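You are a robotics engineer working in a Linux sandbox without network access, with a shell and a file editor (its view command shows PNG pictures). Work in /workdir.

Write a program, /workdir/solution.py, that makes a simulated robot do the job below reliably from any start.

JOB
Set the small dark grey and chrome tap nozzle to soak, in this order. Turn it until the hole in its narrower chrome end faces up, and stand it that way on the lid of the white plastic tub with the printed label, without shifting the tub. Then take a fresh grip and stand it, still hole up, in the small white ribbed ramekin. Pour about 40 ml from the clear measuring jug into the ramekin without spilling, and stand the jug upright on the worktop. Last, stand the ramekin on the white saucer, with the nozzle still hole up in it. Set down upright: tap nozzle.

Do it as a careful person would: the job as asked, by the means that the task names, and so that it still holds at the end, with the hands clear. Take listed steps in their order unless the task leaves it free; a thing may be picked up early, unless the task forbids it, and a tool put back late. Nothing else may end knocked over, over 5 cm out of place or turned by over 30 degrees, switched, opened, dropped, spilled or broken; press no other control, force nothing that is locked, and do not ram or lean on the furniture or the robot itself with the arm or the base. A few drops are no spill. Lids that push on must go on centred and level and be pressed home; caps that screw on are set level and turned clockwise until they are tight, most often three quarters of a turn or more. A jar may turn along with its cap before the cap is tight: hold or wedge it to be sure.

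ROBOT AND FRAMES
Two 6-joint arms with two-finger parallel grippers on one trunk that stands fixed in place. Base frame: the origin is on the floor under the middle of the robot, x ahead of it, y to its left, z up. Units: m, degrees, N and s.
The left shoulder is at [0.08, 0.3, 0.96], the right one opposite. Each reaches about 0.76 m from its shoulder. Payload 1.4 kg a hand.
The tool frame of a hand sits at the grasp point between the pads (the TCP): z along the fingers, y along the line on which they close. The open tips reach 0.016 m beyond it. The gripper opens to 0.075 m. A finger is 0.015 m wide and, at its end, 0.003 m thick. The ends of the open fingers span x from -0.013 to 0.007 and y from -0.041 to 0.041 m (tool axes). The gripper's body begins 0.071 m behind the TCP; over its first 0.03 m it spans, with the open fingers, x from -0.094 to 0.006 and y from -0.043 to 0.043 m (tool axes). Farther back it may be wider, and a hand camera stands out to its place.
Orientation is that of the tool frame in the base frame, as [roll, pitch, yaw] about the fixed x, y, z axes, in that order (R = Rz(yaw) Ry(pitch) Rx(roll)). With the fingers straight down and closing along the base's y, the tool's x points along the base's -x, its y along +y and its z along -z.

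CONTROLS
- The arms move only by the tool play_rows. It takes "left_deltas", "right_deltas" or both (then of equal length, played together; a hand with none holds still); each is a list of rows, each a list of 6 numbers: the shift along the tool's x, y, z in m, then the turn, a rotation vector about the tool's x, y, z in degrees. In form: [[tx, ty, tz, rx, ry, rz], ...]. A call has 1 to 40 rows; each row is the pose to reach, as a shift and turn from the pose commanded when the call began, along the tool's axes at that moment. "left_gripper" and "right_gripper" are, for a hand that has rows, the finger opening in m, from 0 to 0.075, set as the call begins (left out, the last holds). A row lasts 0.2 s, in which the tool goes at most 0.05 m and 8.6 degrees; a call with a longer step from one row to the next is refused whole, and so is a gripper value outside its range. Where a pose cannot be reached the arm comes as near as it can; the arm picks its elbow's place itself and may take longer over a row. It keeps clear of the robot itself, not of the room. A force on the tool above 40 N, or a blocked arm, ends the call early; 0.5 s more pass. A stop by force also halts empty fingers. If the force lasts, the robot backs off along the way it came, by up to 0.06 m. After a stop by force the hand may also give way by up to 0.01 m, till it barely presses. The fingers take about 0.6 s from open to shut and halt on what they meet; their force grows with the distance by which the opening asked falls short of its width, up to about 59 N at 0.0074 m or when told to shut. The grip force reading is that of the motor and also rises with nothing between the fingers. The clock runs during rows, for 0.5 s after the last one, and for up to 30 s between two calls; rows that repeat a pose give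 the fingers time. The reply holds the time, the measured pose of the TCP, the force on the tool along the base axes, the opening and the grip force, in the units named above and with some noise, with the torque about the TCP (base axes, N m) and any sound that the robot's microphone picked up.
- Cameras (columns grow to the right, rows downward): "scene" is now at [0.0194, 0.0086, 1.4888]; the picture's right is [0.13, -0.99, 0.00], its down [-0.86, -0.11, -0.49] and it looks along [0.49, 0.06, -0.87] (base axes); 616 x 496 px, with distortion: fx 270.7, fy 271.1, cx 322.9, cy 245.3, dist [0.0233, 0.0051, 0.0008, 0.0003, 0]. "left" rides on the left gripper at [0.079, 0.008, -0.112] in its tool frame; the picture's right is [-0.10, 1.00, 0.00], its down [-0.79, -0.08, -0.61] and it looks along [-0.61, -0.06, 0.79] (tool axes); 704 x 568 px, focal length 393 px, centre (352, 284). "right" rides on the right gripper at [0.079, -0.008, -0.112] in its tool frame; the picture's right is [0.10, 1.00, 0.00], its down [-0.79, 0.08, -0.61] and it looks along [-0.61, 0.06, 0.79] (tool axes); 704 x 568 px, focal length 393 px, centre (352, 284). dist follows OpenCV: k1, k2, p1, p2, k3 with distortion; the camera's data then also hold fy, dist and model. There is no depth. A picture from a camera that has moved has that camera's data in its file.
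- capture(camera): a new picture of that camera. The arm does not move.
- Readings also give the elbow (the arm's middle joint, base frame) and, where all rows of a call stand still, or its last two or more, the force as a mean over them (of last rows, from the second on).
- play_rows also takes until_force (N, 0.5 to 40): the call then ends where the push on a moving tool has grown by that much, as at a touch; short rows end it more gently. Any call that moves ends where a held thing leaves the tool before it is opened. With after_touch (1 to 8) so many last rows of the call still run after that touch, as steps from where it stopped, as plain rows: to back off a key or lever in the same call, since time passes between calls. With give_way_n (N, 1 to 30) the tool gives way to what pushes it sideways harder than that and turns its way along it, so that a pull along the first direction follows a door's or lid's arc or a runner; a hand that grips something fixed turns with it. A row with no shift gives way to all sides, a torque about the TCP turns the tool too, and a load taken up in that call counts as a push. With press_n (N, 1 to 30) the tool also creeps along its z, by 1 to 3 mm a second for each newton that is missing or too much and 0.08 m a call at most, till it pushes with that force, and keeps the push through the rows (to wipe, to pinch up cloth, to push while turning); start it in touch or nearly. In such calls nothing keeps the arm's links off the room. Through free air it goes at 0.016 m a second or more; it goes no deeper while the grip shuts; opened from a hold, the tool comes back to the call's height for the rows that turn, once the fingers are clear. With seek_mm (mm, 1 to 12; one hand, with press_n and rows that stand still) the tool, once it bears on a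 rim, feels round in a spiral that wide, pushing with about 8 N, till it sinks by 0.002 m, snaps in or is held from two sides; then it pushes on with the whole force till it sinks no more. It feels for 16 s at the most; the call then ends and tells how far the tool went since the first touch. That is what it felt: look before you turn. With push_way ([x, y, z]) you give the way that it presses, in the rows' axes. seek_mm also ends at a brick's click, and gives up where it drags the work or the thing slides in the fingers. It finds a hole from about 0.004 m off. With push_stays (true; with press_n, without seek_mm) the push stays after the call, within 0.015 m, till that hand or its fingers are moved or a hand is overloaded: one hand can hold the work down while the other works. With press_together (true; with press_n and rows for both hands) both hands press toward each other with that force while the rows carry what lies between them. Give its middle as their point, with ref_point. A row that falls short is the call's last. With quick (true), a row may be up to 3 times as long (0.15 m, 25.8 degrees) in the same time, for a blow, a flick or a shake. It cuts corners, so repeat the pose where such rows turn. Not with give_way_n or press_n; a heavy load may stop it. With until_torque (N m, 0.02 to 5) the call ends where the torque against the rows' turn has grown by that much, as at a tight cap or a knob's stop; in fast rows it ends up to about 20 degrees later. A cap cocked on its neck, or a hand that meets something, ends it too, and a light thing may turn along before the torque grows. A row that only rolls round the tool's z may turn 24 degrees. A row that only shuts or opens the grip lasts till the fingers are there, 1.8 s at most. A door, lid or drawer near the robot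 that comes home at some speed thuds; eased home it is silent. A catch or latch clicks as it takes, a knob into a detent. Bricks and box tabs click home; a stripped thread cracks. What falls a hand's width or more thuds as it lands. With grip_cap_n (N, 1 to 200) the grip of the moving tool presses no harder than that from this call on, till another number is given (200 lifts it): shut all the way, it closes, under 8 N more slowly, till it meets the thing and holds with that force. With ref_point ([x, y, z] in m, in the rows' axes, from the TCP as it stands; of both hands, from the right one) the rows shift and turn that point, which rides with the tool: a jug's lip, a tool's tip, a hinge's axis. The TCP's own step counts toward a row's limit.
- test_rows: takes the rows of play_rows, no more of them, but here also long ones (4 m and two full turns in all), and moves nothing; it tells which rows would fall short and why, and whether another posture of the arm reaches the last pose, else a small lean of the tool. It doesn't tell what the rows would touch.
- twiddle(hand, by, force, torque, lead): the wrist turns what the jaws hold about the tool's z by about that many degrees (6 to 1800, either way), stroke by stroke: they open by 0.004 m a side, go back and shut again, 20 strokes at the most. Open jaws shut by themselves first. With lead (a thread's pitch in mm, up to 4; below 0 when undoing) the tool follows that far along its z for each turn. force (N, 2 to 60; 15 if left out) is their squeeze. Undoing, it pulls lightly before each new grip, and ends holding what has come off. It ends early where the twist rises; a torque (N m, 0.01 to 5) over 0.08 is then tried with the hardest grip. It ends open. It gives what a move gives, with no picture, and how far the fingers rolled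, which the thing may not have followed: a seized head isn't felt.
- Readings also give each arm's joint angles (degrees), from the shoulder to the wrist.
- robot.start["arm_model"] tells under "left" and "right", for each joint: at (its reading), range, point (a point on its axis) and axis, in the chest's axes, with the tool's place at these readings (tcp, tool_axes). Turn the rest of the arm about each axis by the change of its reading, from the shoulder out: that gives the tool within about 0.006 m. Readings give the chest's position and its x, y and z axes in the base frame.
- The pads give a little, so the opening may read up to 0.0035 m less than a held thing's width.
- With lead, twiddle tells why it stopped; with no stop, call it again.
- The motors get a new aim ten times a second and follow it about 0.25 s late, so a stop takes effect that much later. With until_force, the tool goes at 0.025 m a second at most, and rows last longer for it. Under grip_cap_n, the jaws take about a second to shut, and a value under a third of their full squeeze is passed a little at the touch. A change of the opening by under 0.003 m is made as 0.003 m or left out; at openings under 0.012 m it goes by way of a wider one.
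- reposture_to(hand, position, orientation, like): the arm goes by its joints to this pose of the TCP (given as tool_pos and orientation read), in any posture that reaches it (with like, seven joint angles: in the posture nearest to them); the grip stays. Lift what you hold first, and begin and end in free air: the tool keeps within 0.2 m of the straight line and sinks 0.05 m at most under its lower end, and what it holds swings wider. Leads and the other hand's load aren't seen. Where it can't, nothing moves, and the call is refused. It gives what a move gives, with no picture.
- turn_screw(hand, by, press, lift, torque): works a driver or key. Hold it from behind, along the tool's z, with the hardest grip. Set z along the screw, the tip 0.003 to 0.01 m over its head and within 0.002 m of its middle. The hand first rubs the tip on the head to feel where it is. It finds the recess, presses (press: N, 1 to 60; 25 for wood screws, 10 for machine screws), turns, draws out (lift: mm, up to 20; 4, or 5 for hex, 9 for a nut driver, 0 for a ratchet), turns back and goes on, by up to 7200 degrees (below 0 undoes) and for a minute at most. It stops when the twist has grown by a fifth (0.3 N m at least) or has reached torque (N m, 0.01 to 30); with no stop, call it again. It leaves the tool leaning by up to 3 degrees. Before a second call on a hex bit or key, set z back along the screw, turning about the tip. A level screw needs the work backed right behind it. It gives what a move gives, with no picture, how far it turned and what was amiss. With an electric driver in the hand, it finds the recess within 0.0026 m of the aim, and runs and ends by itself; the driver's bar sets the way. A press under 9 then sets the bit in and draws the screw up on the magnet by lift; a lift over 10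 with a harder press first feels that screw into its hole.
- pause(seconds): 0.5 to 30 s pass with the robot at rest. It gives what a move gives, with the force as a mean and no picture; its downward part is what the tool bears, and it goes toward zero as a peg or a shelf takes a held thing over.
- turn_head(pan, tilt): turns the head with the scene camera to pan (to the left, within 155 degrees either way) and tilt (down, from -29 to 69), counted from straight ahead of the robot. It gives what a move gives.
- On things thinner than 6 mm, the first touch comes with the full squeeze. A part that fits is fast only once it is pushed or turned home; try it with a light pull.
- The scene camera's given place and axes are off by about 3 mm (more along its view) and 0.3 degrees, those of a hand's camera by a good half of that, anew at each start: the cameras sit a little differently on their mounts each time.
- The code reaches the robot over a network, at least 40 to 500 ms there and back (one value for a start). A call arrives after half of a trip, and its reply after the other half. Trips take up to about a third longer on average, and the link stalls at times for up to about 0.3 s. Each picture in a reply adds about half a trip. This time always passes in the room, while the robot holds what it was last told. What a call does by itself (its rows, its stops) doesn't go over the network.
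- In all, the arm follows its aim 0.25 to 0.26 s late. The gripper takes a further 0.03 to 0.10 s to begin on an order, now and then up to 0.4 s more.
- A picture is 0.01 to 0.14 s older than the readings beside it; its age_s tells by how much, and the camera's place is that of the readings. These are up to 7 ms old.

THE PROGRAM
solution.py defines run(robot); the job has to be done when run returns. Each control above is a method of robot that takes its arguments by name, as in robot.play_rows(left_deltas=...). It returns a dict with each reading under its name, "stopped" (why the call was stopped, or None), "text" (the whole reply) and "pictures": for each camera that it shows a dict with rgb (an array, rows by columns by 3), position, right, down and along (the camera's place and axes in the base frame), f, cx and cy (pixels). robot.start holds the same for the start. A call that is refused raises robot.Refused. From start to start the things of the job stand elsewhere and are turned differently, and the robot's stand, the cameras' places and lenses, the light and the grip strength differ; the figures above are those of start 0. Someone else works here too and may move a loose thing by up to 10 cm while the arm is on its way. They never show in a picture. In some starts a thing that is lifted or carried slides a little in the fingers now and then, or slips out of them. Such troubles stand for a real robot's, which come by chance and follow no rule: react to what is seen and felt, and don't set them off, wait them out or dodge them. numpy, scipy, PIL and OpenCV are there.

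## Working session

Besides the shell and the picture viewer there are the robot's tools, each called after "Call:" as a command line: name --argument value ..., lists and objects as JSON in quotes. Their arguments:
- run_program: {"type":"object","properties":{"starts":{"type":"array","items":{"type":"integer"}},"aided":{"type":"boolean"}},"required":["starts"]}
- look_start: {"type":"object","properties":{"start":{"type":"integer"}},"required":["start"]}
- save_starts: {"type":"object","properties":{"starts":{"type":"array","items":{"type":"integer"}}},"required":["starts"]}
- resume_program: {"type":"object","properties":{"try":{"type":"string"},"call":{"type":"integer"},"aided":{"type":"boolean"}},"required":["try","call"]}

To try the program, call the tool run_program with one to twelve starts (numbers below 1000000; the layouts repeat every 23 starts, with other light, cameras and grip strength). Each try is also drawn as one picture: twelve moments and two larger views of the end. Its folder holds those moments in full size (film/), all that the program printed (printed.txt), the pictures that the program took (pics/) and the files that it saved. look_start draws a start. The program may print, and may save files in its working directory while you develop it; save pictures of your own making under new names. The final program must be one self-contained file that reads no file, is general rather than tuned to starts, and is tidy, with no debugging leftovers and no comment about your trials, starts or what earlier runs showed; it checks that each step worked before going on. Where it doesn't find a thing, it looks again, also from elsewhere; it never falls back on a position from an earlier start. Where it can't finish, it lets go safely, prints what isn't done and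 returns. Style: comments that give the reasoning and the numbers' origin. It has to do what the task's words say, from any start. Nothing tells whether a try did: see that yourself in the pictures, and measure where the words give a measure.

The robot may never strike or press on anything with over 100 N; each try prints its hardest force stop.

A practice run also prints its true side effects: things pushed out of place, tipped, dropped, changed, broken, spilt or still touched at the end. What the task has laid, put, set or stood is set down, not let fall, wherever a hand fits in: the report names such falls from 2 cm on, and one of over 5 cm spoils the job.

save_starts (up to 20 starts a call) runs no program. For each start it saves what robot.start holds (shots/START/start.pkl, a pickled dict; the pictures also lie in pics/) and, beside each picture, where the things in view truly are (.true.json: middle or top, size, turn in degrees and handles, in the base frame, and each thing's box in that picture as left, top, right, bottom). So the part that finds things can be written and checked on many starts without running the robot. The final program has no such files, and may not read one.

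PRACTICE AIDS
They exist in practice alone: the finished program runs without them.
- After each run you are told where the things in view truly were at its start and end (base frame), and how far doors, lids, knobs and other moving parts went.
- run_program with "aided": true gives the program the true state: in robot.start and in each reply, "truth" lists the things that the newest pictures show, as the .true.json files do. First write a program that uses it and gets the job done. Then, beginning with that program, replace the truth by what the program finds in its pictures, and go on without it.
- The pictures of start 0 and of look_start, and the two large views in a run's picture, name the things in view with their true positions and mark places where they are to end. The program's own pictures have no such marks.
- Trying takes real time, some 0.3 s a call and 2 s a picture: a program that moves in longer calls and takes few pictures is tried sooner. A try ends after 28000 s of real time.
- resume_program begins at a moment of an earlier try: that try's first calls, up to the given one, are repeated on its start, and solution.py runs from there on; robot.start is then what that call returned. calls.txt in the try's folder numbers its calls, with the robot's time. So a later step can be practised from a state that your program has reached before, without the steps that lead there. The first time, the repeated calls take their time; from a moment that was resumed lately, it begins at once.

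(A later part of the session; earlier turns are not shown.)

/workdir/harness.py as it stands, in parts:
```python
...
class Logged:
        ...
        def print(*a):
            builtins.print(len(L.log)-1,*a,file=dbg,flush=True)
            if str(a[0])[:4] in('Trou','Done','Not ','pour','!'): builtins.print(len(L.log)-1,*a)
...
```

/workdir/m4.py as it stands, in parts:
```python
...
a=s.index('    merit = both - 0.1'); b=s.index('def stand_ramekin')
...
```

View /workdir/runs/040_start165/film.png

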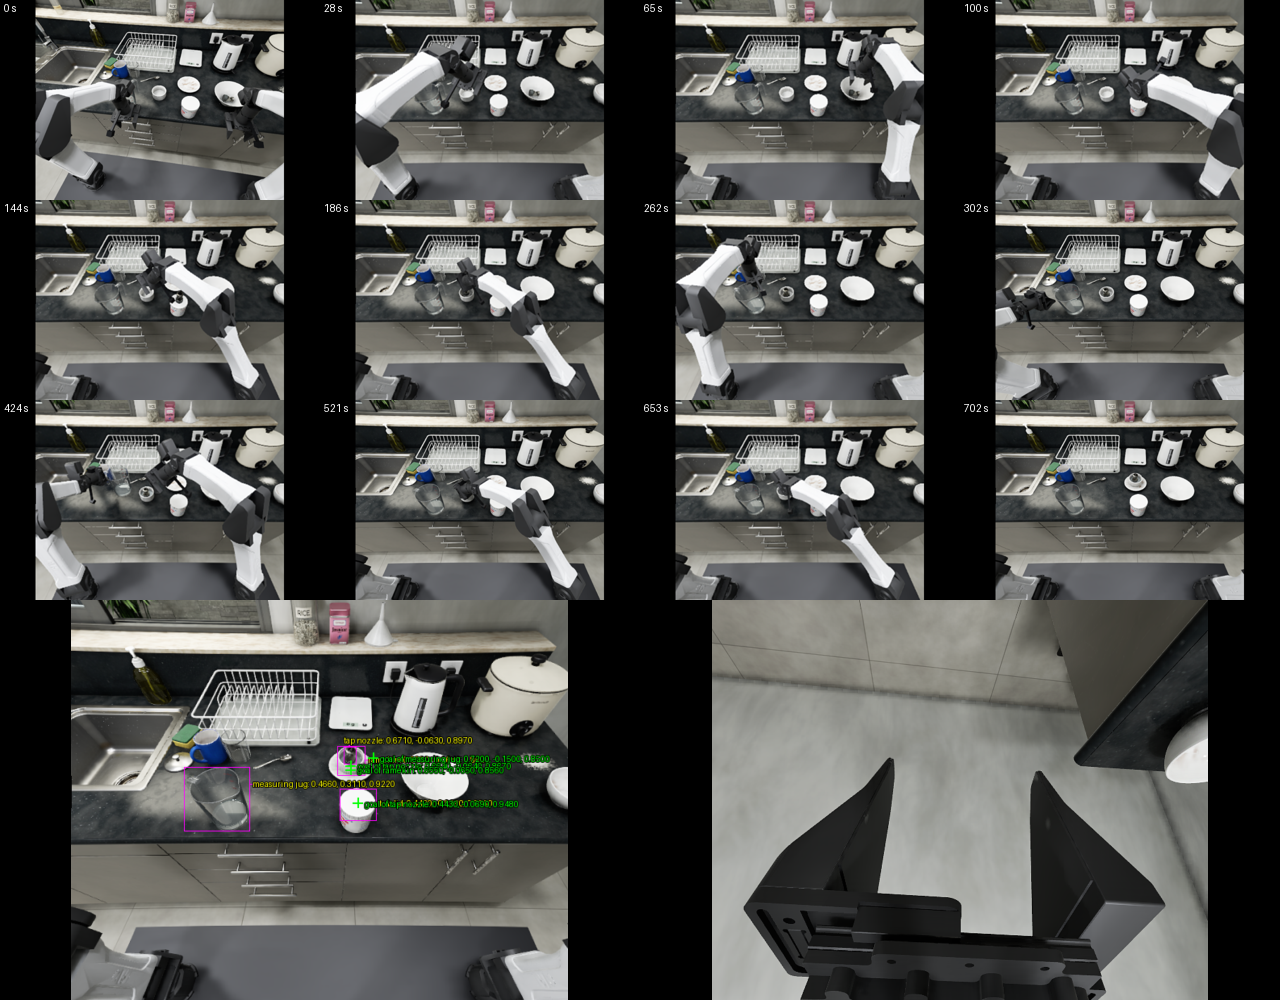

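```bash
cd /workdir; sed -n 195,245p runs/040_start165/calls.txt | cut -c1-220 | paste - - - ; ls runs/040_start165/pics | grep png | tail -40 | paste - - - -; cat src/p9_ramekin.py
```

```text
195 413.7 s capture	196 415.7 s play_rows	197 417.2 s pause
198 417.5 s capture	199 424.3 s play_rows	200 439.8 s play_rows
201 441.2 s play_rows	202 443.1 s play_rows	203 445.3 s play_rows
204 446.7 s play_rows	205 447.8 s play_rows	206 449.2 s play_rows
207 451.6 s play_rows	208 459.5 s play_rows	209 466.9 s play_rows
210 468.4 s pause	211 468.7 s capture	212 475.1 s play_rows
213 482.4 s play_rows	214 483.9 s pause	215 484.2 s capture
216 487.7 s play_rows	217 489.2 s pause	218 489.5 s capture
219 500.6 s play_rows	220 502.1 s pause	221 502.4 s capture
222 505.8 s play_rows	223 507.7 s play_rows	224 511.1 s play_rows
225 512.5 s play_rows	226 518.2 s play_rows	227 520.5 s play_rows
228 520.8 s capture	229 523.8 s play_rows	230 525.7 s play_rows
231 527.9 s play_rows	232 529.7 s play_rows	233 531.6 s play_rows
234 533.0 s play_rows	235 535.2 s play_rows	236 536.6 s play_rows
237 537.7 s play_rows	238 539.3 s play_rows	239 541.9 s play_rows
240 545.8 s play_rows	241 547.3 s pause	242 547.6 s capture
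243 551.3 s play_rows	244 552.8 s pause	245 553.1 s capture
186_right.png	188_right.png	190_right.png	192_right.png
194_right.png	196_right.png	199_right.png	201_right.png
203_right.png	205_right.png	207_right.png	209_right.png
211_right.png	213_right.png	215_right.png	217_right.png
220_right.png	222_right.png	224_right.png	226_right.png
228_right.png	230_right.png	233_right.png	248_left.png
253_right.png	256_right.png	260_right.png	267_scene.png
281_right.png	285_right.png	288_right.png	298_scene.png
311_right.png	315_right.png	318_right.png	326_right.png
330_right.png	331_right.png	341_right.png	345_right.png
# ---------------------------------------------------------------- the ramekin

OVER_SAUCER = 0.036  # clears the saucer's rim by 1.6 cm


def plan_ramekin(rig, hand, way):
    """A pinch on the ramekin's wall (it is wider than the jaws open), and its pose on the saucer.

    Returns their merit, the grip, and that pose from the saucer's seat.
    """
    world = rig.world
    ramekin, middle = world.pose("ramekin"), seat(world, "saucer")
    around = np.arange(-180, 180, 3) * DEG
    # A deep pinch holds best; it ends just above the water. A flat hand reaches farthest, but it has to
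    # pinch higher up to keep its camera off the worktop.
    pitch = np.array([30, 40, 48, 54, 57, 57, 60]) * DEG
    depth = np.array([0.022, 0.022, 0.022, 0.022, 0.019, 0.015, 0.015])
    grips = wall_grip(0.042, 0.046, around, way, pitch[:, None], depth[:, None])

    def comfort(poses, ignore, wanted):
        return rig.comfort(hand, poses, WALL_GAP, wanted, ["ramekin", *ignore])

    tools = ramekin @ grips
    take = np.minimum(comfort(raised_by([0, 0.045], tools[:, :, None]), ["nozzle"], 0.01).min(-1),
                      comfort(tools, [], 0.006) + 0.3)  # the nozzle leaves little room
    # The saucer may be at the very end of the arm's reach. Only then may the ramekin stay a little
    # short of its middle, where it rests on the edge of the well.
    short = np.array([0, 0.004, 0.008])
    places = shift(-short[:, None] * level(azimuth_of(middle - arm_base(hand)))) @ shift(-origin(ramekin)) @ ramekin
    tools = shift(middle) @ places @ grips[:, :, None]
    put = comfort(raised_by([0, 0.028], tools[..., None, :, :]), ["nozzle"], 0.01).min(-1)
    put = np.where(short > 0, np.minimum(put, 0.3 - 15 * short), put)
    turns = wrap(around - around[:, None])
    both = np.minimum(take[:, :, None], put.max(-1)[:, None])
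    merits = np.where(both > 0.1, both - 0.1 * np.abs(turns), -np.inf) + (25 * depth - 0.3 * pitch)[:, None, None]
    best = -np.inf, None, None
    for k in np.argsort(-merits.max((1, 2))):  # the way counts too: a low one is the safest
        a, b = np.unravel_index(merits[k].argmax(), turns.shape)
        if merits[k, a, b] > best[0]:
            place = places[put[k, b].argmax()] @ spin(Z, turns[a, b])
            ends = raised_by(OVER_SAUCER, ramekin), shift(world.where("saucer") + OVER_SAUCER * Z) @ place
            _, cost = rig.route(hand, ("ramekin", inverse(grips[k, a])), *ends, ["ramekin", "nozzle", "saucer"])
            if DEBUG: print(f"ramekin {hand} {way} p{pitch[k] / DEG:.0f} d{depth[k]} turn {turns[a, b] / DEG:.0f} take {take[k, a]:.2f} put {put[k, b].max():.2f} short {short[put[k, b].argmax()]} cost {cost:.0f} merit {merits[k, a, b] - cost / 400:.2f}")
            best = max(best, (merits[k, a, b] - cost / 400, grips[k, a], place), key=lambda plan: plan[0])
    return best


def stand_ramekin(rig):
    """Carry the ramekin to the saucer, with whichever hand has the better way."""
    world = rig.world
    visit(rig, "right", "saucer", 0.3, 35 * DEG)
    keep_nozzle_up(rig)
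    plans = [(*plan_ramekin(rig, hand, way), hand) for hand in SIDE for way in (-1, 1)]
    merit, grip, place, hand = max(plans, key=lambda plan: plan[0])
    if not np.isfinite(merit):
        raise Trouble("no grip on the ramekin reaches to the saucer")
    rig.park(OTHER[hand])
    if hand == "left":
        visit(rig, hand, "saucer", 0.3, 35 * DEG)
        visit(rig, hand, "ramekin")
    reach_for(rig, hand, "ramekin", grip, WALL_GAP, raised_by)
    rig.take(hand, "ramekin", (0.004, 0.013), 200)
    del world.floor["nozzle"]  # it rides along
    rig.lift(hand, OVER_SAUCER)
    # Pinched at one side it droops by up to 10 degrees, and it is its lowest edge that has to clear the saucer.
    hanging = rig.tool(hand) @ fit_hold(rig.view(hand), rig.tool(hand), "ramekin", rig.held[hand][1], SEEN)
    height = OVER_SAUCER + np.clip(rig.load(hand)[2, 3] - carry(hanging, BODIES["ramekin"])[:, 2].min(), 0, 0.015)
    if DEBUG: print('   height', height, rig.load(hand)[2, 3])
    rig.lift(hand, height)
    rig.ferry(hand, shift(world.where("saucer") + height * Z) @ place, ["saucer"])
    if not in_place(rig, hand, "saucer", steps=0):  # no stepping aside with water in the hand
        raise Trouble("the saucer is not where it was")
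    rig.check_hold(hand, rig.view(hand), np.zeros(3), enough=SEEN)  # the well is only 2 mm wider than the foot
    rig.set_down(hand, shift(seat(world, "saucer")) @ place, seat(world, "saucer")[2])
    if DEBUG: print('left', SHOW('ramekin', 'saucer', 'nozzle'))


def check_result(rig):
    """Look the finished job over with the hands clear."""
    world = rig.world
    rig.park("left")
    keep_nozzle_up(rig)
    if np.linalg.norm(world.where("ramekin") - seat(world, "saucer")) > 0.02:
        stand_ramekin(rig)
        raise Trouble("the ramekin had to be stood on the saucer again")
    rig.park("right")


# ---------------------------------------------------------------- the job

STEPS = [
    ("find the things", prepare),
    ("stand the nozzle hole up on the tub's lid", lambda rig: stand_nozzle(rig, "tub")),
    ("stand the nozzle in the ramekin", lambda rig: stand_nozzle(rig, "ramekin")),
    ("pour 40 ml into the ramekin and stand the jug up", fill_ramekin),
    ("stand the ramekin on the saucer", stand_ramekin),
    ("check the result", check_result),
]
TRIES = 8  # for each step: enough for a slip and a moved thing, and for setting both right
FAULTS = Trouble, ValueError, LookupError, cv2.error  # a picture that shows too little can leave a fit without points


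def let_go(rig):
    """After trouble, set down whatever is held and take the hands off things."""
    for hand in SIDE:
        for _ in range(3):
            try:
                if hand in rig.held:
                    glance(rig)
                    put_back(rig, hand)
                elif not rig.parked(hand):
                    rig.withdraw(hand)
                break
            except (*FAULTS, rig.robot.Refused) as trouble:
                print(f"Trouble in letting go: {trouble}.")


def run(robot):
    rig = Rig(robot)
    for number, (text, step) in enumerate(STEPS):
        for _ in range(TRIES):
            try:
                if rig.held:
                    raise Trouble("a hand is still full")
                step(rig)
                break
            except (*FAULTS, robot.Refused) as trouble:
                print(f"Trouble ({text}): {trouble}.")
                let_go(rig)
        else:
            print("Not done: " + "; ".join(text for text, _ in STEPS[number:]) + ".")
            return
    print(f"Done: the nozzle soaks hole up in the ramekin on the saucer, in about {rig.world.water:.0f} ml.")
```

```bash
cd /workdir; cat src/p5_motion.py
```

```text
# ---------------------------------------------------------------- moving
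# The joints are springs with friction, so a command has to lead the posture that is wanted:
# by the load's torque over the stiffness, by the friction in the direction of travel, and by
# whatever else the last move showed. Both figures were fitted to commands against readings.

STIFFNESS = np.array([80, 80, 80, 10, 10, 10])  # N m a radian
FRICTION = np.array([0.16, 0.15, 0.42, 0.36, 0.14, 0.24]) * DEG
FRICTION_BY_REACH = np.array([0, 1.2, 0, 0, 0, 0]) * DEG  # more for each metre that the wrist is out
FLEX = 0.12 * DEG  # how much each newton of load may bend an arm without the readings telling
BRISK, CALM, GENTLE = (0.03, 6 * DEG), (0.012, 3 * DEG), (0.004, 1.5 * DEG)  # the most that a row goes
PARKED = np.array([-85, -10, 85, 70, 90, 0]) * DEG  # swung outward, out of the head's view
ALOFT = WORKTOP + 0.2  # a hand above this clears the jug, the tallest thing about
OTHER = {"left": "right", "right": "left"}

Taken = namedtuple("Taken", "pose floor opening width")  # where a load stood; the finger gap before and after


class Trouble(Exception):
    """A step did not work out; the text tells why."""


def paced(path, pace):
    """Rows along a path of poses, which speed up and slow down smoothly."""
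    steps = difference(path[1:], path[:-1])
    costs = np.maximum(np.linalg.norm(steps[:, :3], axis=1) / pace[0], np.linalg.norm(steps[:, 3:], axis=1) / pace[1])
    walked = np.append(0, np.cumsum(costs + 1e-9))
    ramp = min(3, int(walked[-1]))  # rows of speeding up, and as many of slowing down
    count = int(np.ceil(walked[-1])) + ramp
    speeds = np.minimum(np.minimum(np.arange(1, count + 1), np.arange(count, 0, -1)), ramp + 1)
    places = np.interp(np.cumsum(speeds) / speeds.sum() * walked[-1], walked, np.arange(len(path)))
    before = np.minimum(places.astype(int), len(steps) - 1)
    return nudge(path[before], steps[before] * (places - before)[:, None])


def apart(body, other):
    """The least distance between two sets of balls; the first may be a stack of sets."""
    (centres, radii), (places, sizes) = body, other
    least = np.inf
    for place, size in zip(places, sizes):
        least = np.minimum(least, (np.linalg.norm(centres - place, axis=-1) - radii).min(-1) - size)
    return least


def cheapest_way(cost, start, goal):
    """The chain of neighbouring cells with the least sum of costs, as rows of indices; and that sum."""
    total = np.full(cost.shape, np.inf)
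    total[goal] = 0
    for _ in range(2 * sum(cost.shape)):
        total = np.minimum(total, minimum_filter(total, 3) + cost)
    steps = np.stack(grid(*[[-1, 0, 1]] * cost.ndim), -1)
    chain = [start]
    while 0 < total[tuple(chain[-1])] < np.inf:
        near = np.clip(chain[-1] + steps, 0, np.array(cost.shape) - 1)
        chain.append(near[total[tuple(near.T)].argmin()])
    return np.array(chain), total[start]


class Rig:
    """The robot, moved in true poses: the world model turns them into what the arms should read."""

    def __init__(self, robot):
        self.robot = robot
        self.readings = dict(robot.start)
        self.world = World({hand: inverse(self.read(hand)) @ View(hand, robot.start["pictures"][hand]).given
                            for hand in SIDE})
        self.aim = {hand: self.q(hand) for hand in SIDE}  # the last command, as joint angles
        self.heading = {hand: np.zeros(6) for hand in SIDE}  # the way that each joint last went
        self.rest = {hand: np.zeros(6) for hand in SIDE}  # the lead that load and friction don't explain
        self.held = {}  # hand: (name of the thing, its pose in the tool frame)
        self.taken = {}  # hand: how its load was taken
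        self.swaying = False  # whether an arm has just made more than a gentle move

    def call(self, control, **arguments):
        """Use a control. Raises Trouble if the call is stopped or a load is lost."""
        reply = getattr(self.robot, control)(**arguments)
        self.readings.update(reply)
        stopped = reply.get("stopped") or next((key for key in reply if "out of reach" in key), None)
        for hand in SIDE:
            if stopped and hand + "_deltas" in arguments:
                self.aim[hand] = self.q(hand)  # a stop makes the measured pose the command
                self.heading[hand], self.rest[hand] = np.zeros((2, 6))
            if hand in self.held and self.gap(hand) < self.taken[hand].width / 2:
                below = self.load(hand)
                name, _ = self.held.pop(hand)
                self.world.leave(name, below, WORKTOP)
                raise Trouble(f"the {name} slipped out of the {hand} hand")
        if stopped:
            raise Trouble(f"a move was stopped: {stopped}")
        return reply

    def q(self, hand):
        return np.array(self.readings[hand + "_joint angles"])[JOINTS] * DEG

    def gap(self, hand):
        return self.readings[hand + "_finger_gap"]

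    def read(self, hand):
        angles = np.array(self.readings[hand + "_orientation"]) * DEG
        return shift(self.readings[hand + "_tool_pos"]) @ spin(Z, angles[2]) @ spin(Y, angles[1]) @ spin(X, angles[0])

    def tool(self, hand):
        return self.world.arm(hand, self.q(hand))[0]

    def load(self, hand):
        """The pose of what a hand holds."""
        return self.tool(hand) @ self.held[hand][1]

    # ---- rows

    def give(self, hand, q):
        """The lead that each joint needs for each newton of the load's weight."""
        name, hold = self.held[hand]
        nearby = q[..., None, :] + 1e-4 * np.vstack([np.zeros(6), np.eye(6)])
        heights = origin(forward(hand, nearby)[0] @ hold @ shift(WEIGHTS[name][1] * Z))[..., 2]
        return (heights[..., 1:] - heights[..., :1]) / 1e-4 / STIFFNESS

    def sag(self, hand, q):
        return WEIGHTS[self.held[hand][0]][0] * self.give(hand, q) if hand in self.held else 0 * q

    def command(self, hand, aims, pace, gap=None):
        """Play rows through the given aims. Rows count from the last command, so that is kept track of."""
        path = forward(hand, np.vstack([self.aim[hand], aims]))[0]
        base, rows = path[0], paced(path, pace)
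        self.swaying = pace != GENTLE
        for first in range(0, len(rows), 40):
            deltas = inverse(base) @ rows[first:first + 40]
            arguments = {hand + "_deltas": np.hstack([origin(deltas), rotvec_of(deltas) / DEG]).tolist()}
            if gap is not None:
                arguments[hand + "_gripper"] = gap
            base = base @ deltas[-1]
            self.aim[hand] = aims[-1] if first + 40 >= len(rows) else backward(hand, base)[0]
            self.call("play_rows", **arguments)

    def play(self, hand, way, pace, gap=None, learn=True, high=False):
        """Run through joint readings. `learn` takes the miss at the end into the lead of the next move.

        A lead that suits the end of a way may put its middle 2 cm too low. With `high` the three joints
        that bear the weight are led upward whichever way they go, so the hand can only err upward.
        """
        last = way[-1] - np.vstack([self.q(hand), way])[-6:][0]
        self.heading[hand] = np.where(np.abs(last) > 0.1 * DEG, np.sign(last), self.heading[hand])
        reach = np.linalg.norm((forward(hand, way[-1])[1][2] - arm_base(hand))[:2])
        heading = np.where(high & np.isin(range(6), (1, 2, 3)), -1, self.heading[hand])
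        aims = way + self.sag(hand, way) + (FRICTION + FRICTION_BY_REACH * reach) * heading + self.rest[hand]
        aims = np.vstack([self.aim[hand], np.clip(aims, LOWEST, HIGHEST)])
        self.command(hand, aims[1:], pace, gap)
        if np.linalg.norm(origin(forward(hand, way[-1])[0]) - origin(self.read(hand))) > 0.04:
            self.command(hand, aims[-2::-1], pace)  # softness doesn't explain that much, so back out
            raise Trouble(f"the {hand} hand didn't get where it was sent")
        if learn:  # only a part of it, as friction scatters
            self.rest[hand] = self.rest[hand] + 0.6 * (way[-1] - self.q(hand))

    def postures(self, hand, poses):
        if self.world.ease(hand, poses).min() < -DEG:
            raise Trouble(f"the {hand} arm can't reach where it has to")
        return self.world.readings_for(hand, poses)[0]

    def follow(self, hand, path, pace=CALM, **options):
        self.play(hand, self.postures(hand, path), pace, **options)

    def slide(self, hand, goal, pace=CALM, **options):
        """Go straight to a pose."""
        self.follow(hand, blend(self.tool(hand), goal, 9)[1:], pace, **options)

    def settle(self, hand, goal, within=0.002, tries=3):
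        """Correct what sag and friction leave of the way to a pose."""
        for _ in range(tries):
            miss = difference(goal, self.tool(hand))
            if np.linalg.norm(miss[:3]) < within and np.linalg.norm(miss[3:]) < within / 0.1:
                break
            self.slide(hand, goal, GENTLE)

    def grip(self, hand, gap, force=200):
        self.call("play_rows", **{hand + "_deltas": [[0.0] * 6] * 2, hand + "_gripper": gap, "grip_cap_n": force})

    # ---- keeping clear

    def body(self, hand, q, gap, load=None):
        """An arm with its hand and load, as the centres and radii of balls."""
        tool, joints = self.world.arm(hand, q)
        parts = hand_balls(gap)
        if load:
            name, hold = load
            parts = np.vstack([parts, np.column_stack([carry(hold, LOADS[name][:, :3]), LOADS[name][:, 3]])])
        centres, radii = arm_balls(joints)
        return np.concatenate([carry(tool, parts[:, :3]), centres], -2), np.append(parts[:, 3], radii)

    def parked(self, hand):
        return np.abs(self.q(hand) - PARKED).max() < 10 * DEG

    def room(self, hand, q, gap, load=None, ignore=()):
        """How far an arm at the readings q stays from the things, the worktop and the other arm."""
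        body = self.body(hand, q, gap, load)
        room = self.world.room(*body, ignore)
        other = OTHER[hand]
        if not self.parked(other):
            room = np.minimum(room, apart(body, self.body(other, self.q(other), self.gap(other), self.held.get(other))))
        return room

    def comfort(self, hand, poses, gap, wanted, ignore=(), load=None):
        """1 for poses with 15 degrees left at each joint and the wanted room; below 0 for impossible ones."""
        score = np.minimum(self.world.ease(hand, poses) / (15 * DEG), 1.0)
        able = score > 0
        if able.any():
            room = self.room(hand, self.world.readings_for(hand, poses[able])[0], gap, load, ignore)
            score[able] = np.minimum(score[able], room / wanted)
        return score

    # ---- ways through the room

    def go(self, hand, ways, pace, gap=None, wide=0.03):
        """Take the first of several ways that keeps `wide` clear, but for its ends, or else the clearest."""
        best = np.inf, None
        for way in ways:
            room = self.room(hand, way, max(self.gap(hand), gap or 0), self.held.get(hand))
            gone = np.append(0, np.cumsum(np.abs(np.diff(way, axis=0)).max(1)))
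            wanted = np.minimum(wide, np.minimum(room[0] + 0.06 * gone, room[-1] + 0.06 * (gone[-1] - gone)))
            lack = (wanted - room).max()
            if lack < best[0]:
                best = lack, way
            if lack < 0.004:
                break
        if best[0] > 0.75 * wide:
            raise Trouble(f"the {hand} arm finds no clear way")
        self.play(hand, best[1], pace, gap)

    def tipped_back(self, hand, q, height):
        """The posture with the shoulder tipped back until the hand and its load are above a height.

        Where that would bring the wrist over the arm's foot, and the arm might swing round, the elbow opens too.
        """
        opened, tipped = grid(np.arange(0, 61, 10) * DEG, np.arange(0, 120, 2) * DEG)
        postures = q - np.outer(tipped, np.eye(6)[1]) - np.outer(opened, np.eye(6)[2])
        ahead = (forward(hand, postures)[1][:, 2] - arm_base(hand)) @ level(-SIDE[hand] * q[0])
        able = (ahead > min(ahead[0], 0.12)) & (postures - LOWEST > 8 * DEG)[:, 1:3].all(1)
        postures = np.vstack([q, postures[able]])
        centres, radii = self.body(hand, postures, OPEN, self.held.get(hand))
        lowest = (centres[..., 2] - radii)[:, :-6].min(-1)  # the last six balls are the arm's
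        return postures[np.argmax(np.minimum(lowest, height))]

    def swing(self, hand, goal, pace=BRISK, gap=None):
        """Go by the joints to a posture, lifting the arm over whatever is in the way."""
        def ways(start):
            for height in (0, *(ALOFT + np.arange(-0.1, 0.11, 0.04))):
                corners = [start, self.tipped_back(hand, start, height), self.tipped_back(hand, goal, height), goal]
                yield np.vstack([np.linspace(a, b, 20) for a, b in zip(corners, corners[1:]) if (a != b).any()])

        self.rest[hand] = np.zeros(6)
        self.go(hand, ways(self.q(hand)), pace, gap)

    def travel(self, hand, goal, pace=BRISK, gap=None):
        self.swing(hand, self.postures(hand, goal), pace, gap)

    def route(self, hand, load, start, goal, ignore=()):
        """A way for an upright load between two poses, round things rather than over them. Also its cost."""
        whole = difference(goal, start)
        count = int(np.ceil(max(np.linalg.norm(whole[:3]) / 0.02, np.linalg.norm(whole[3:]) / (10 * DEG), 1)))
        sideways = level(azimuth_of(whole[:3]) + np.pi / 2)

        def poses(along, aside, up, twist):  # in cells of 2 cm, 1.5 cm and 10 degrees
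            off = np.hstack([np.outer(aside - 6, 0.02 * sideways) + np.outer(up, 0.015 * Z),
                             np.outer(twist - 3, 10 * DEG * Z)])
            return nudge(nudge(start, along[:, None] / count * whole), off) @ inverse(load[1])

        shape = count + 1, 13, 8, 7
        _, aside, up, twist = cells = grid(*map(np.arange, shape))
        comfort = self.comfort(hand, poses(*cells), 0.01, 0.03, ["worktop", *ignore], load)
        cost = 1 + 2.5 * up + 0.1 * (np.abs(aside - 6) + np.abs(twist - 3)) + 100 * (1 - comfort) ** 2
        cost = np.where(comfort < 0.1, np.inf, cost).reshape(shape)
        cost[0, 6, 0, 3] = 1  # however tight it is where the load is, it can leave
        chain, total = cheapest_way(cost, (0, 6, 0, 3), (count, 6, 0, 3))
        chain = np.pad(chain, [(2, 2), (0, 0)], "edge")
        return poses(*gaussian_filter1d(chain.astype(float), 0.6, 0, mode="nearest").T), total

    def ferry(self, hand, goal, ignore=()):
        path, cost = self.route(hand, self.held[hand], self.load(hand), goal, ignore)
        if not np.isfinite(cost):
            raise Trouble(f"there is no clear way for the {self.held[hand][0]}")
        self.follow(hand, path, learn=False, high=True)

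    def park(self, hand):
        if not self.parked(hand):
            self.swing(hand, PARKED)

    # ---- taking and setting down

    def take(self, hand, name, widths, force, hold=None):
        """Shut the fingers on a part whose width should read between two figures."""
        opening = self.gap(hand)
        self.grip(hand, 0.0, force)
        if DEBUG: print('gap', self.gap(hand), SHOW(name))
        if not widths[0] <= self.gap(hand) <= widths[1]:
            self.grip(hand, opening)
            raise Trouble(f"the fingers missed the {name}")
        pose = self.world.pose(name)
        self.taken[hand] = Taken(pose, self.world.floor.pop(name), opening, self.gap(hand))
        self.held[hand] = name, inverse(self.tool(hand)) @ pose if hold is None else hold
        self.world.loosen((hand, "joints"), FLEX * WEIGHTS[name][0])

    def lift(self, hand, height):
        """Raise a load straight up to a height above where it stood."""
        goal = raised_by(self.taken[hand].pose[2, 3] + height - self.load(hand)[2, 3], self.tool(hand))
        self.slide(hand, goal, GENTLE)
        self.settle(hand, goal, 0.004, 2)

    def set_down(self, hand, place, floor):
        """Lower a load till it stands, which it should in the pose `place`, and let go of it."""
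        name, hold = self.held[hand]
        goal = place @ inverse(hold)
        self.slide(hand, raised_by(0.022, goal))
        self.settle(hand, raised_by(0.022, goal), 0.004)
        self.slide(hand, raised_by(0.012, goal), GENTLE)
        self.settle(hand, raised_by(0.012, goal), 0.0025, 2)
        self.slide(hand, goal, GENTLE, learn=False)
        # The force readings are too rough to feel the touch. But the arm is soft, so it stays behind
        # once the load stands. Easing its lead presses straight down, where a lower aim would shove.
        for _ in range(6):
            above = self.load(hand)[2, 3] - place[2, 3]
            q = self.world.readings_for(hand, raised_by(above, goal))[0]
            give = self.give(hand, q)
            self.play(hand, q[None] - 0.005 * give / (STIFFNESS * give ** 2).sum(), GENTLE, learn=False)
            if DEBUG: print('   press', (origin(self.load(hand)) - origin(place)) * 1e3, round(above * 1e3, 1))
            if self.load(hand)[2, 3] - place[2, 3] > above - 0.0015:
                break
        else:
            raise Trouble(f"the {name} met nothing to stand on")
        if above > (0.025 if name == "jug" else 0.012):  # only the jug's handle is long enough to slide that far
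            raise Trouble(f"something is in the {name}'s way")
        # Slacken the arm first, or it would spring when the fingers open.
        stood = self.load(hand)
        del self.held[hand]
        self.heading[hand], self.rest[hand] = np.zeros((2, 6))
        self.world.loosen((hand, "joints"), FLEX * WEIGHTS[name][0])
        self.play(hand, self.q(hand)[None], GENTLE, learn=False)
        self.grip(hand, self.taken[hand].opening + 0.004)
        if DEBUG: print('stood', origin(stood), angle_between(stood[:3, 2], Z) / DEG, SHOW(name))
        self.world.leave(name, stood, floor)
        self.withdraw(hand)

    def withdraw(self, hand, distance=0.05):
        """Take the hand off a thing: back along the fingers or upward, whichever way is clearest."""
        tool = self.tool(hand)
        ways = unit(-tool[:3, 2] + np.array([0, 0.5, 1, 3, 30])[:, None] * Z)
        paths = shift(ways[:, None] * np.linspace(0, distance, 9)[1:, None]) @ tool
        able = np.cumprod(self.world.ease(hand, paths) > 0, -1).sum(-1)
        room = self.room(hand, self.world.readings_for(hand, paths)[0], self.gap(hand), self.held.get(hand))
        best = np.argmax(0.002 * able + np.minimum(room, 0.004).mean(-1) - 0.0003 * np.arange(len(ways)))
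        if DEBUG and best: print('   withdraw', best, able, np.minimum(room, 0.004).mean(-1) * 1e3)
        if able[best]:
            self.follow(hand, paths[best, :able[best]])

    # ---- pictures

    def view(self, camera):
        """A new picture, with the robot's own parts and its loads masked out."""
        if self.swaying and camera != "scene":  # by up to 15 mm, which dies away in 0.6 s
            self.swaying = False
            self.call("pause", seconds=0.7)
        view = View(camera, self.call("capture", camera=camera)["pictures"][camera])
        view.q = None if camera == "scene" else self.q(camera)
        view.pose = self.world.camera(view, self.world.x)
        for hand in SIDE:
            tool, joints = self.world.arm(hand, self.q(hand))
            parts = [carry(tool, part) for part in hand_parts(self.gap(hand))]
            if hand != camera:
                cube = 0.045 * np.stack(grid([-1, 1], [-1, 1], [-1, 1]), -1)
                chain = [arm_base(hand), *joints, origin(tool @ shift([-0.044, 0, -0.11]))]
                parts += [np.vstack([a + cube, b + cube]) for a, b in zip(chain, chain[1:])]
            for part in parts:
                view.free &= 1 - view.cover(part, 5)
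        view.with_loads = view.free.copy()
        for hand, (name, _) in self.held.items():
            view.free &= 1 - view.cover(carry(self.load(hand), BODIES[name][::4]), 8)
        return view

    def check_hold(self, hand, view, point=None, least=0.0, enough=FOUND):
        """Measure how a load sits in the fingers by now: it droops, and it may slide.

        Given a point of the load, only that point's shift counts, and only if it exceeds `least`.
        """
        name, hold = self.held[hand]
        found = fit_hold(view, self.tool(hand), name, hold, enough)
        if point is not None:
            off = (carry(found, [point]) - carry(hold, [point]))[0]
            found = shift(off * (np.linalg.norm(off) > least)) @ hold
            if DEBUG and np.linalg.norm(off) > least: print('   slid', off * 1e3)
        self.held[hand] = name, found

    def vantages(self, hand, target, distance, pitch, azimuth=None):
        """Tool poses whose camera looks at a point, and how far each is from the one asked for."""
        if azimuth is None:
            azimuth = azimuth_of(target - arm_base(hand))
        aside, steeper, farther = grid(np.arange(-60, 61, 15) * DEG, np.arange(-18, 37, 6) * DEG, [0, 0.04, 0.08, 0.14])
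        ray = np.array([-0.3, 0, 0.954])  # the middle of the picture's part that the fingers leave free
        eye = origin(self.world.mounts[hand]) + (distance + farther[:, None]) * ray
        poses = shift(target) @ pointing(azimuth + aside, pitch + steeper) @ shift(-eye)
        return poses, 0.3 * np.abs(aside) + np.abs(steeper) + 2.5 * farther

    def look(self, hand, target, distance, pitch=25 * DEG, azimuth=None):
        """Bring a hand's camera before a point and take a picture."""
        poses, cost = self.vantages(hand, target, distance, pitch, azimuth)
        comfort = self.comfort(hand, poses, OPEN, 0.07, load=self.held.get(hand))
        if comfort.max() < 0.3:
            raise Trouble(f"the {hand} hand can't get a view")
        best = poses[np.argmin(cost + 10 * np.maximum(0.5 - comfort, 0))]
        self.travel(hand, best, *((CALM, None) if hand in self.held else (BRISK, OPEN)))
        return self.view(hand)
```

```bash
cd /workdir; ls runs/040_start165/pics | grep png | tail -22 | paste - - - -; grep capture runs/040_start165/calls.txt | tail -16 | paste - - - -; python - <<'E'
import cv2,glob,numpy as np
fs=sorted(glob.glob('runs/040_start165/pics/*.png'))[-16:]
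ims=[]
for f in fs:
    im=cv2.resize(cv2.imread(f),(420,340)); cv2.putText(im,f.split('/')[-1],(5,20),0,0.6,(0,255,255),2); ims.append(im)
cv2.imwrite('v/a.png',np.vstack([np.hstack(ims[i:i+4]) for i in range(0,16,4)]))
E
```

```text
224_right.png	226_right.png	228_right.png	230_right.png
233_right.png	248_left.png	253_right.png	256_right.png
260_right.png	267_scene.png	281_right.png	285_right.png
288_right.png	298_scene.png	311_right.png	315_right.png
318_right.png	326_right.png	330_right.png	331_right.png
341_right.png	345_right.png		
215 484.2 s capture	218 489.5 s capture	221 502.4 s capture	228 520.8 s capture
242 547.6 s capture	245 553.1 s capture	248 564.7 s capture	257 587.9 s capture
270 614.9 s capture	273 620.4 s capture	276 637.6 s capture	283 655.9 s capture
287 667.1 s capture	288 667.9 s capture	298 686.1 s capture	301 691.6 s capture
```

View /workdir/v/a.png

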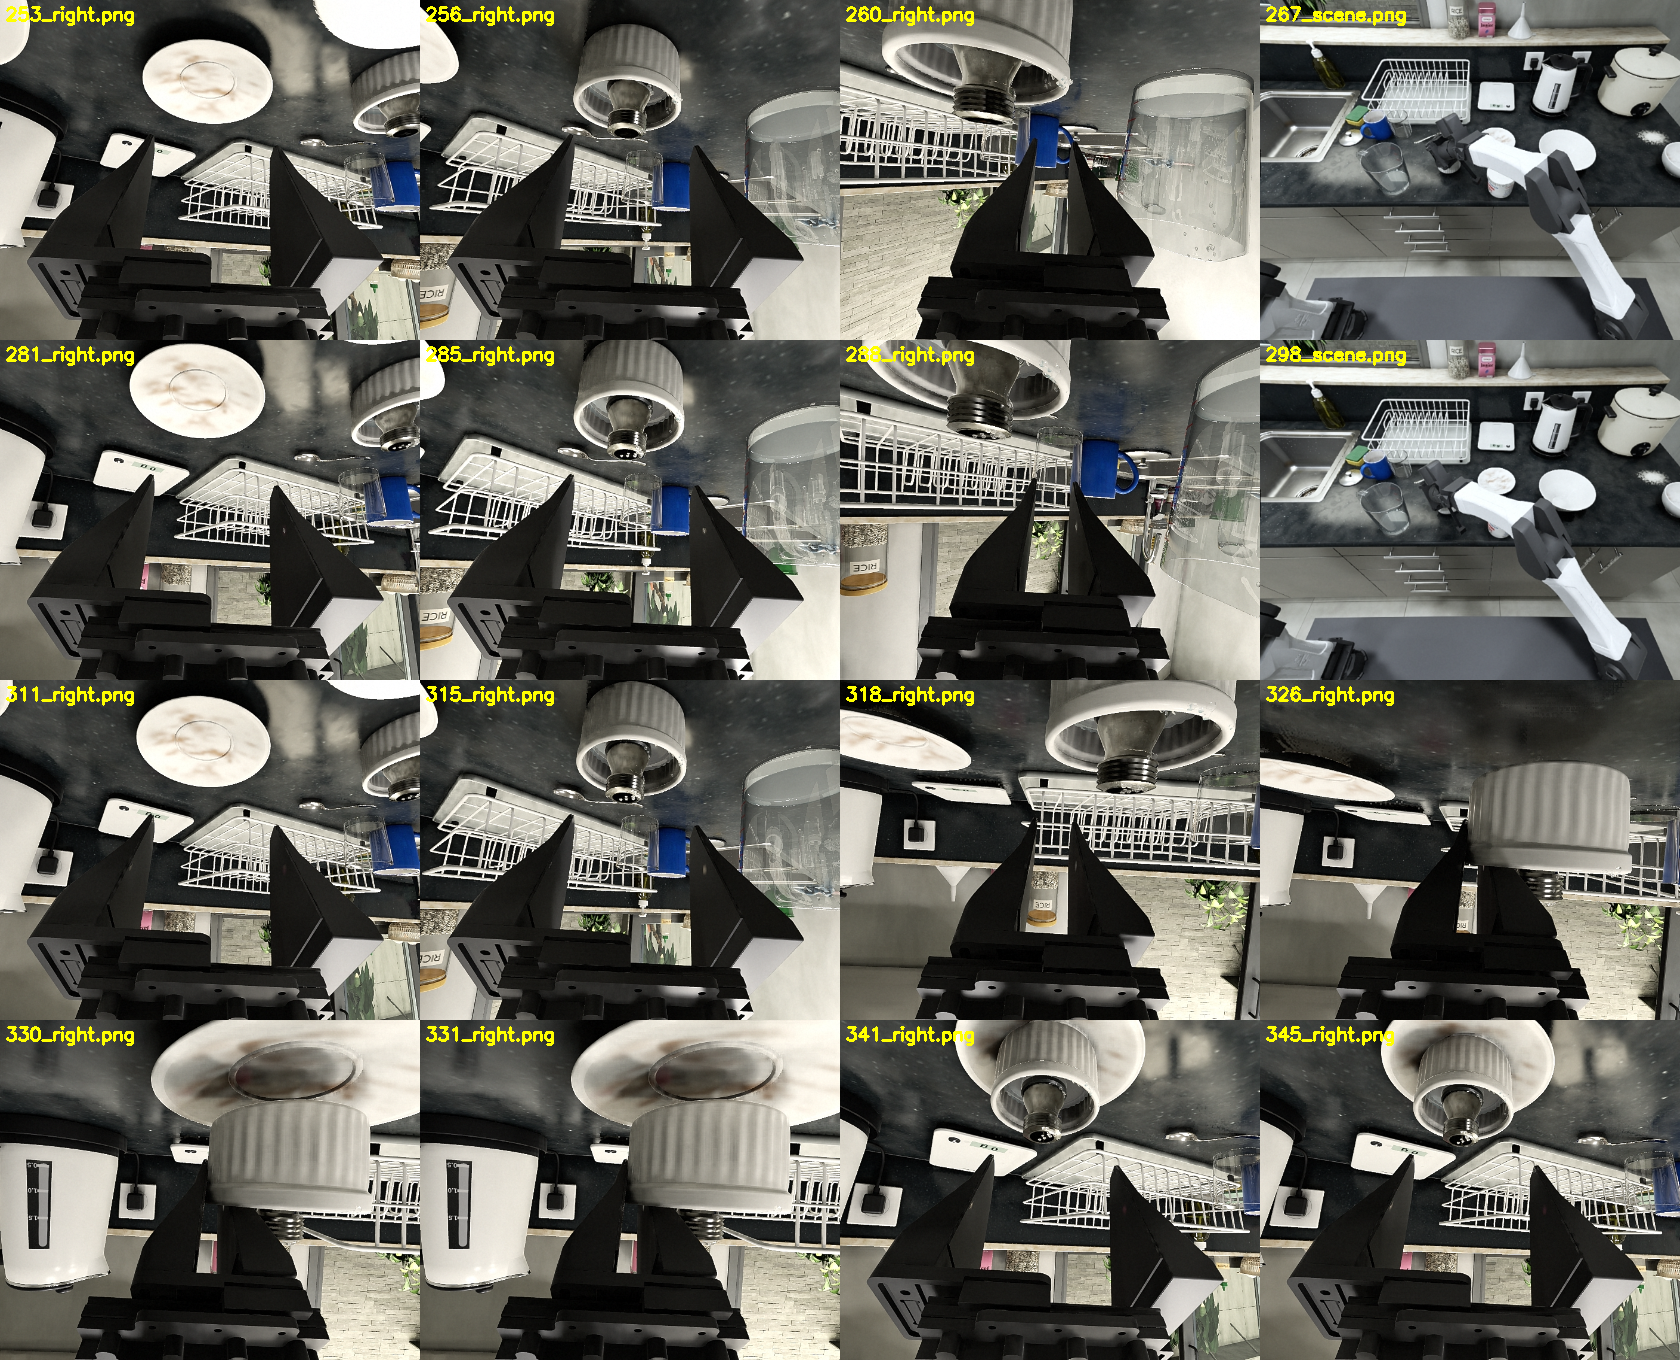

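```bash
cd /workdir; python - <<'E'
import cv2,numpy as np
ims=[cv2.resize(cv2.imread(f'runs/040_start165/pics/{n}_scene.png')[120:340,130:420],None,fx=2.8,fy=2.8,interpolation=cv2.INTER_CUBIC) for n in (267,298)]
cv2.imwrite('v/a.png',np.hstack(ims))
E
cat harness.py | head -80; cat e0.py
cat > solution.py <<'E'
def run(robot):
    print(robot.start["text"])
    print(robot.pause(seconds=0.5)["text"])
E
```

```text
# ---- development harness (not part of the final program)
import pickle, traceback, builtins
np.set_printoptions(precision=4,suppress=True,linewidth=200)
DEBUG=True
class Logged:
    def __init__(s,robot): s.r=robot; s.start=robot.start; s.Refused=robot.Refused; s.log=[('start',{},s.strip(robot.start))]; s.last=dict(robot.start); s.notes=[]; s.rig=None
    def strip(s,r):
        r=dict(r); r.pop('text',None)
        if r.get('pictures'): r['pictures']={c:{k:v for k,v in p.items() if k!='rgb'} for c,p in r['pictures'].items()}
        return r
    def __getattr__(s,name):
        def f(**kw):
            st=pickle.dumps({k:(v.__dict__ if k=='world' else {h:tuple(t) for h,t in v.items()} if k=='taken' else v) for k,v in s.rig.__dict__.items() if k not in('robot','readings','first_view')}) if s.rig else None
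            r=getattr(s.r,name)(**kw); s.log.append((name,kw,{**s.strip(r),'state':st})); s.last.update(r); return r
        return f
    def tru(s,name,src=None):
        t=[x for x in (src or s.last).get('truth',[]) if x['name']==name and (name=='used saucer' or 'centre' in x)]
        return t[0] if t else None
    def show(s,*names):
        names=[{'nozzle':'tap nozzle','tub':'tub lid','jug':'measuring jug','bowl':'noodle bowl'}.get(n,n) for n in names]
        return ' '.join(f"{n.split()[-1]}:{t['centre']} y{t['yaw']:.0f} t{t['tilt']}" for n in names for t in [s.tru(n)] if t)
_init=Rig.__init__
def _new(self,robot): _init(self,robot); robot.rig=self
Rig.__init__=_new
def restored(L,run,call):
    log=pickle.load(open(f'/workdir/runs/{run}/log.pkl','rb'))[0]; rig=Rig.__new__(Rig); st=pickle.loads(log[call+1][2]['state'])
    rig.world=World.__new__(World); rig.world.water=0.; rig.world.missed={}; rig.world.__dict__.update(st.pop('world')); rig.__dict__.update(st); rig.robot=L; rig.readings={}; rig.taken={h:Taken(*t) for h,t in st.get('taken',{}).items()}
    for _,_,r in log[:call+1]: rig.readings.update(r)
    if log[call+1][0]=='play_rows':
        for h in SIDE:
            if h+'_deltas' in log[call+1][1]:
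                d=np.array(log[call+1][1][h+'_deltas'][-1]); rig.aim[h]=backward(h,forward(h,rig.aim[h])[0]@inverse(shift(d[:3])@turn(d[3:]*DEG)))[0]
    L.log[:]=log[:call+1]; L.last={**rig.readings,**L.last}; rig.readings.pop('state',None); L.rig=rig; return rig
def logged(job):
    def run(robot):
        global SHOW,print,LOG
        LOG=L=Logged(robot); SHOW=L.show; dbg=open('dbg.txt','w')
        def print(*a):
            builtins.print(len(L.log)-1,*a,file=dbg,flush=True)
            if str(a[0])[:4] in('Trou','Done','Not ','pour','!'): builtins.print(len(L.log)-1,*a)
        try: job(L)
        except Exception: traceback.print_exc(file=__import__('sys').stdout)
        finally: pickle.dump((L.log,L.notes),open('log.pkl','wb'))
    return run
def JUGERR(rig):
    E=rig.load('left'); t=LOG.tru('measuring jug'); r=LOG.tru('ramekin'); c=origin(E@shift([.0145,0,.0725]))
    if not t or not r: return ''
    return f"jug true-est {((t['centre']-c-(r['centre']-rig.world.where('ramekin'))*[1,1,0])*1e3).round(0)} tilt {t['tilt']} est {angle_between(E[:3,2],Z)/DEG:.1f}"
def steps(rig,a,b):
    for text,step in STEPS[a:b]:
        for _ in range(3):
            try: step(rig); print('!',text,'ok'); break
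            except Trouble as t: print('Trouble',t); let_go(rig)
        else: return
def drop(L,rig,h,gap=.05,away=None):
    L.play_rows(**{h+'_deltas':[[0]*6]*3,h+'_gripper':gap})
    if away: held=rig.held.pop(h); rig.withdraw(h,away); rig.held[h]=held
    try: rig.grip(h,0.0)
    except Trouble as t: print('!',t,SHOW('nozzle','jug','ramekin'))
    let_go(rig)
run=logged(run)
```

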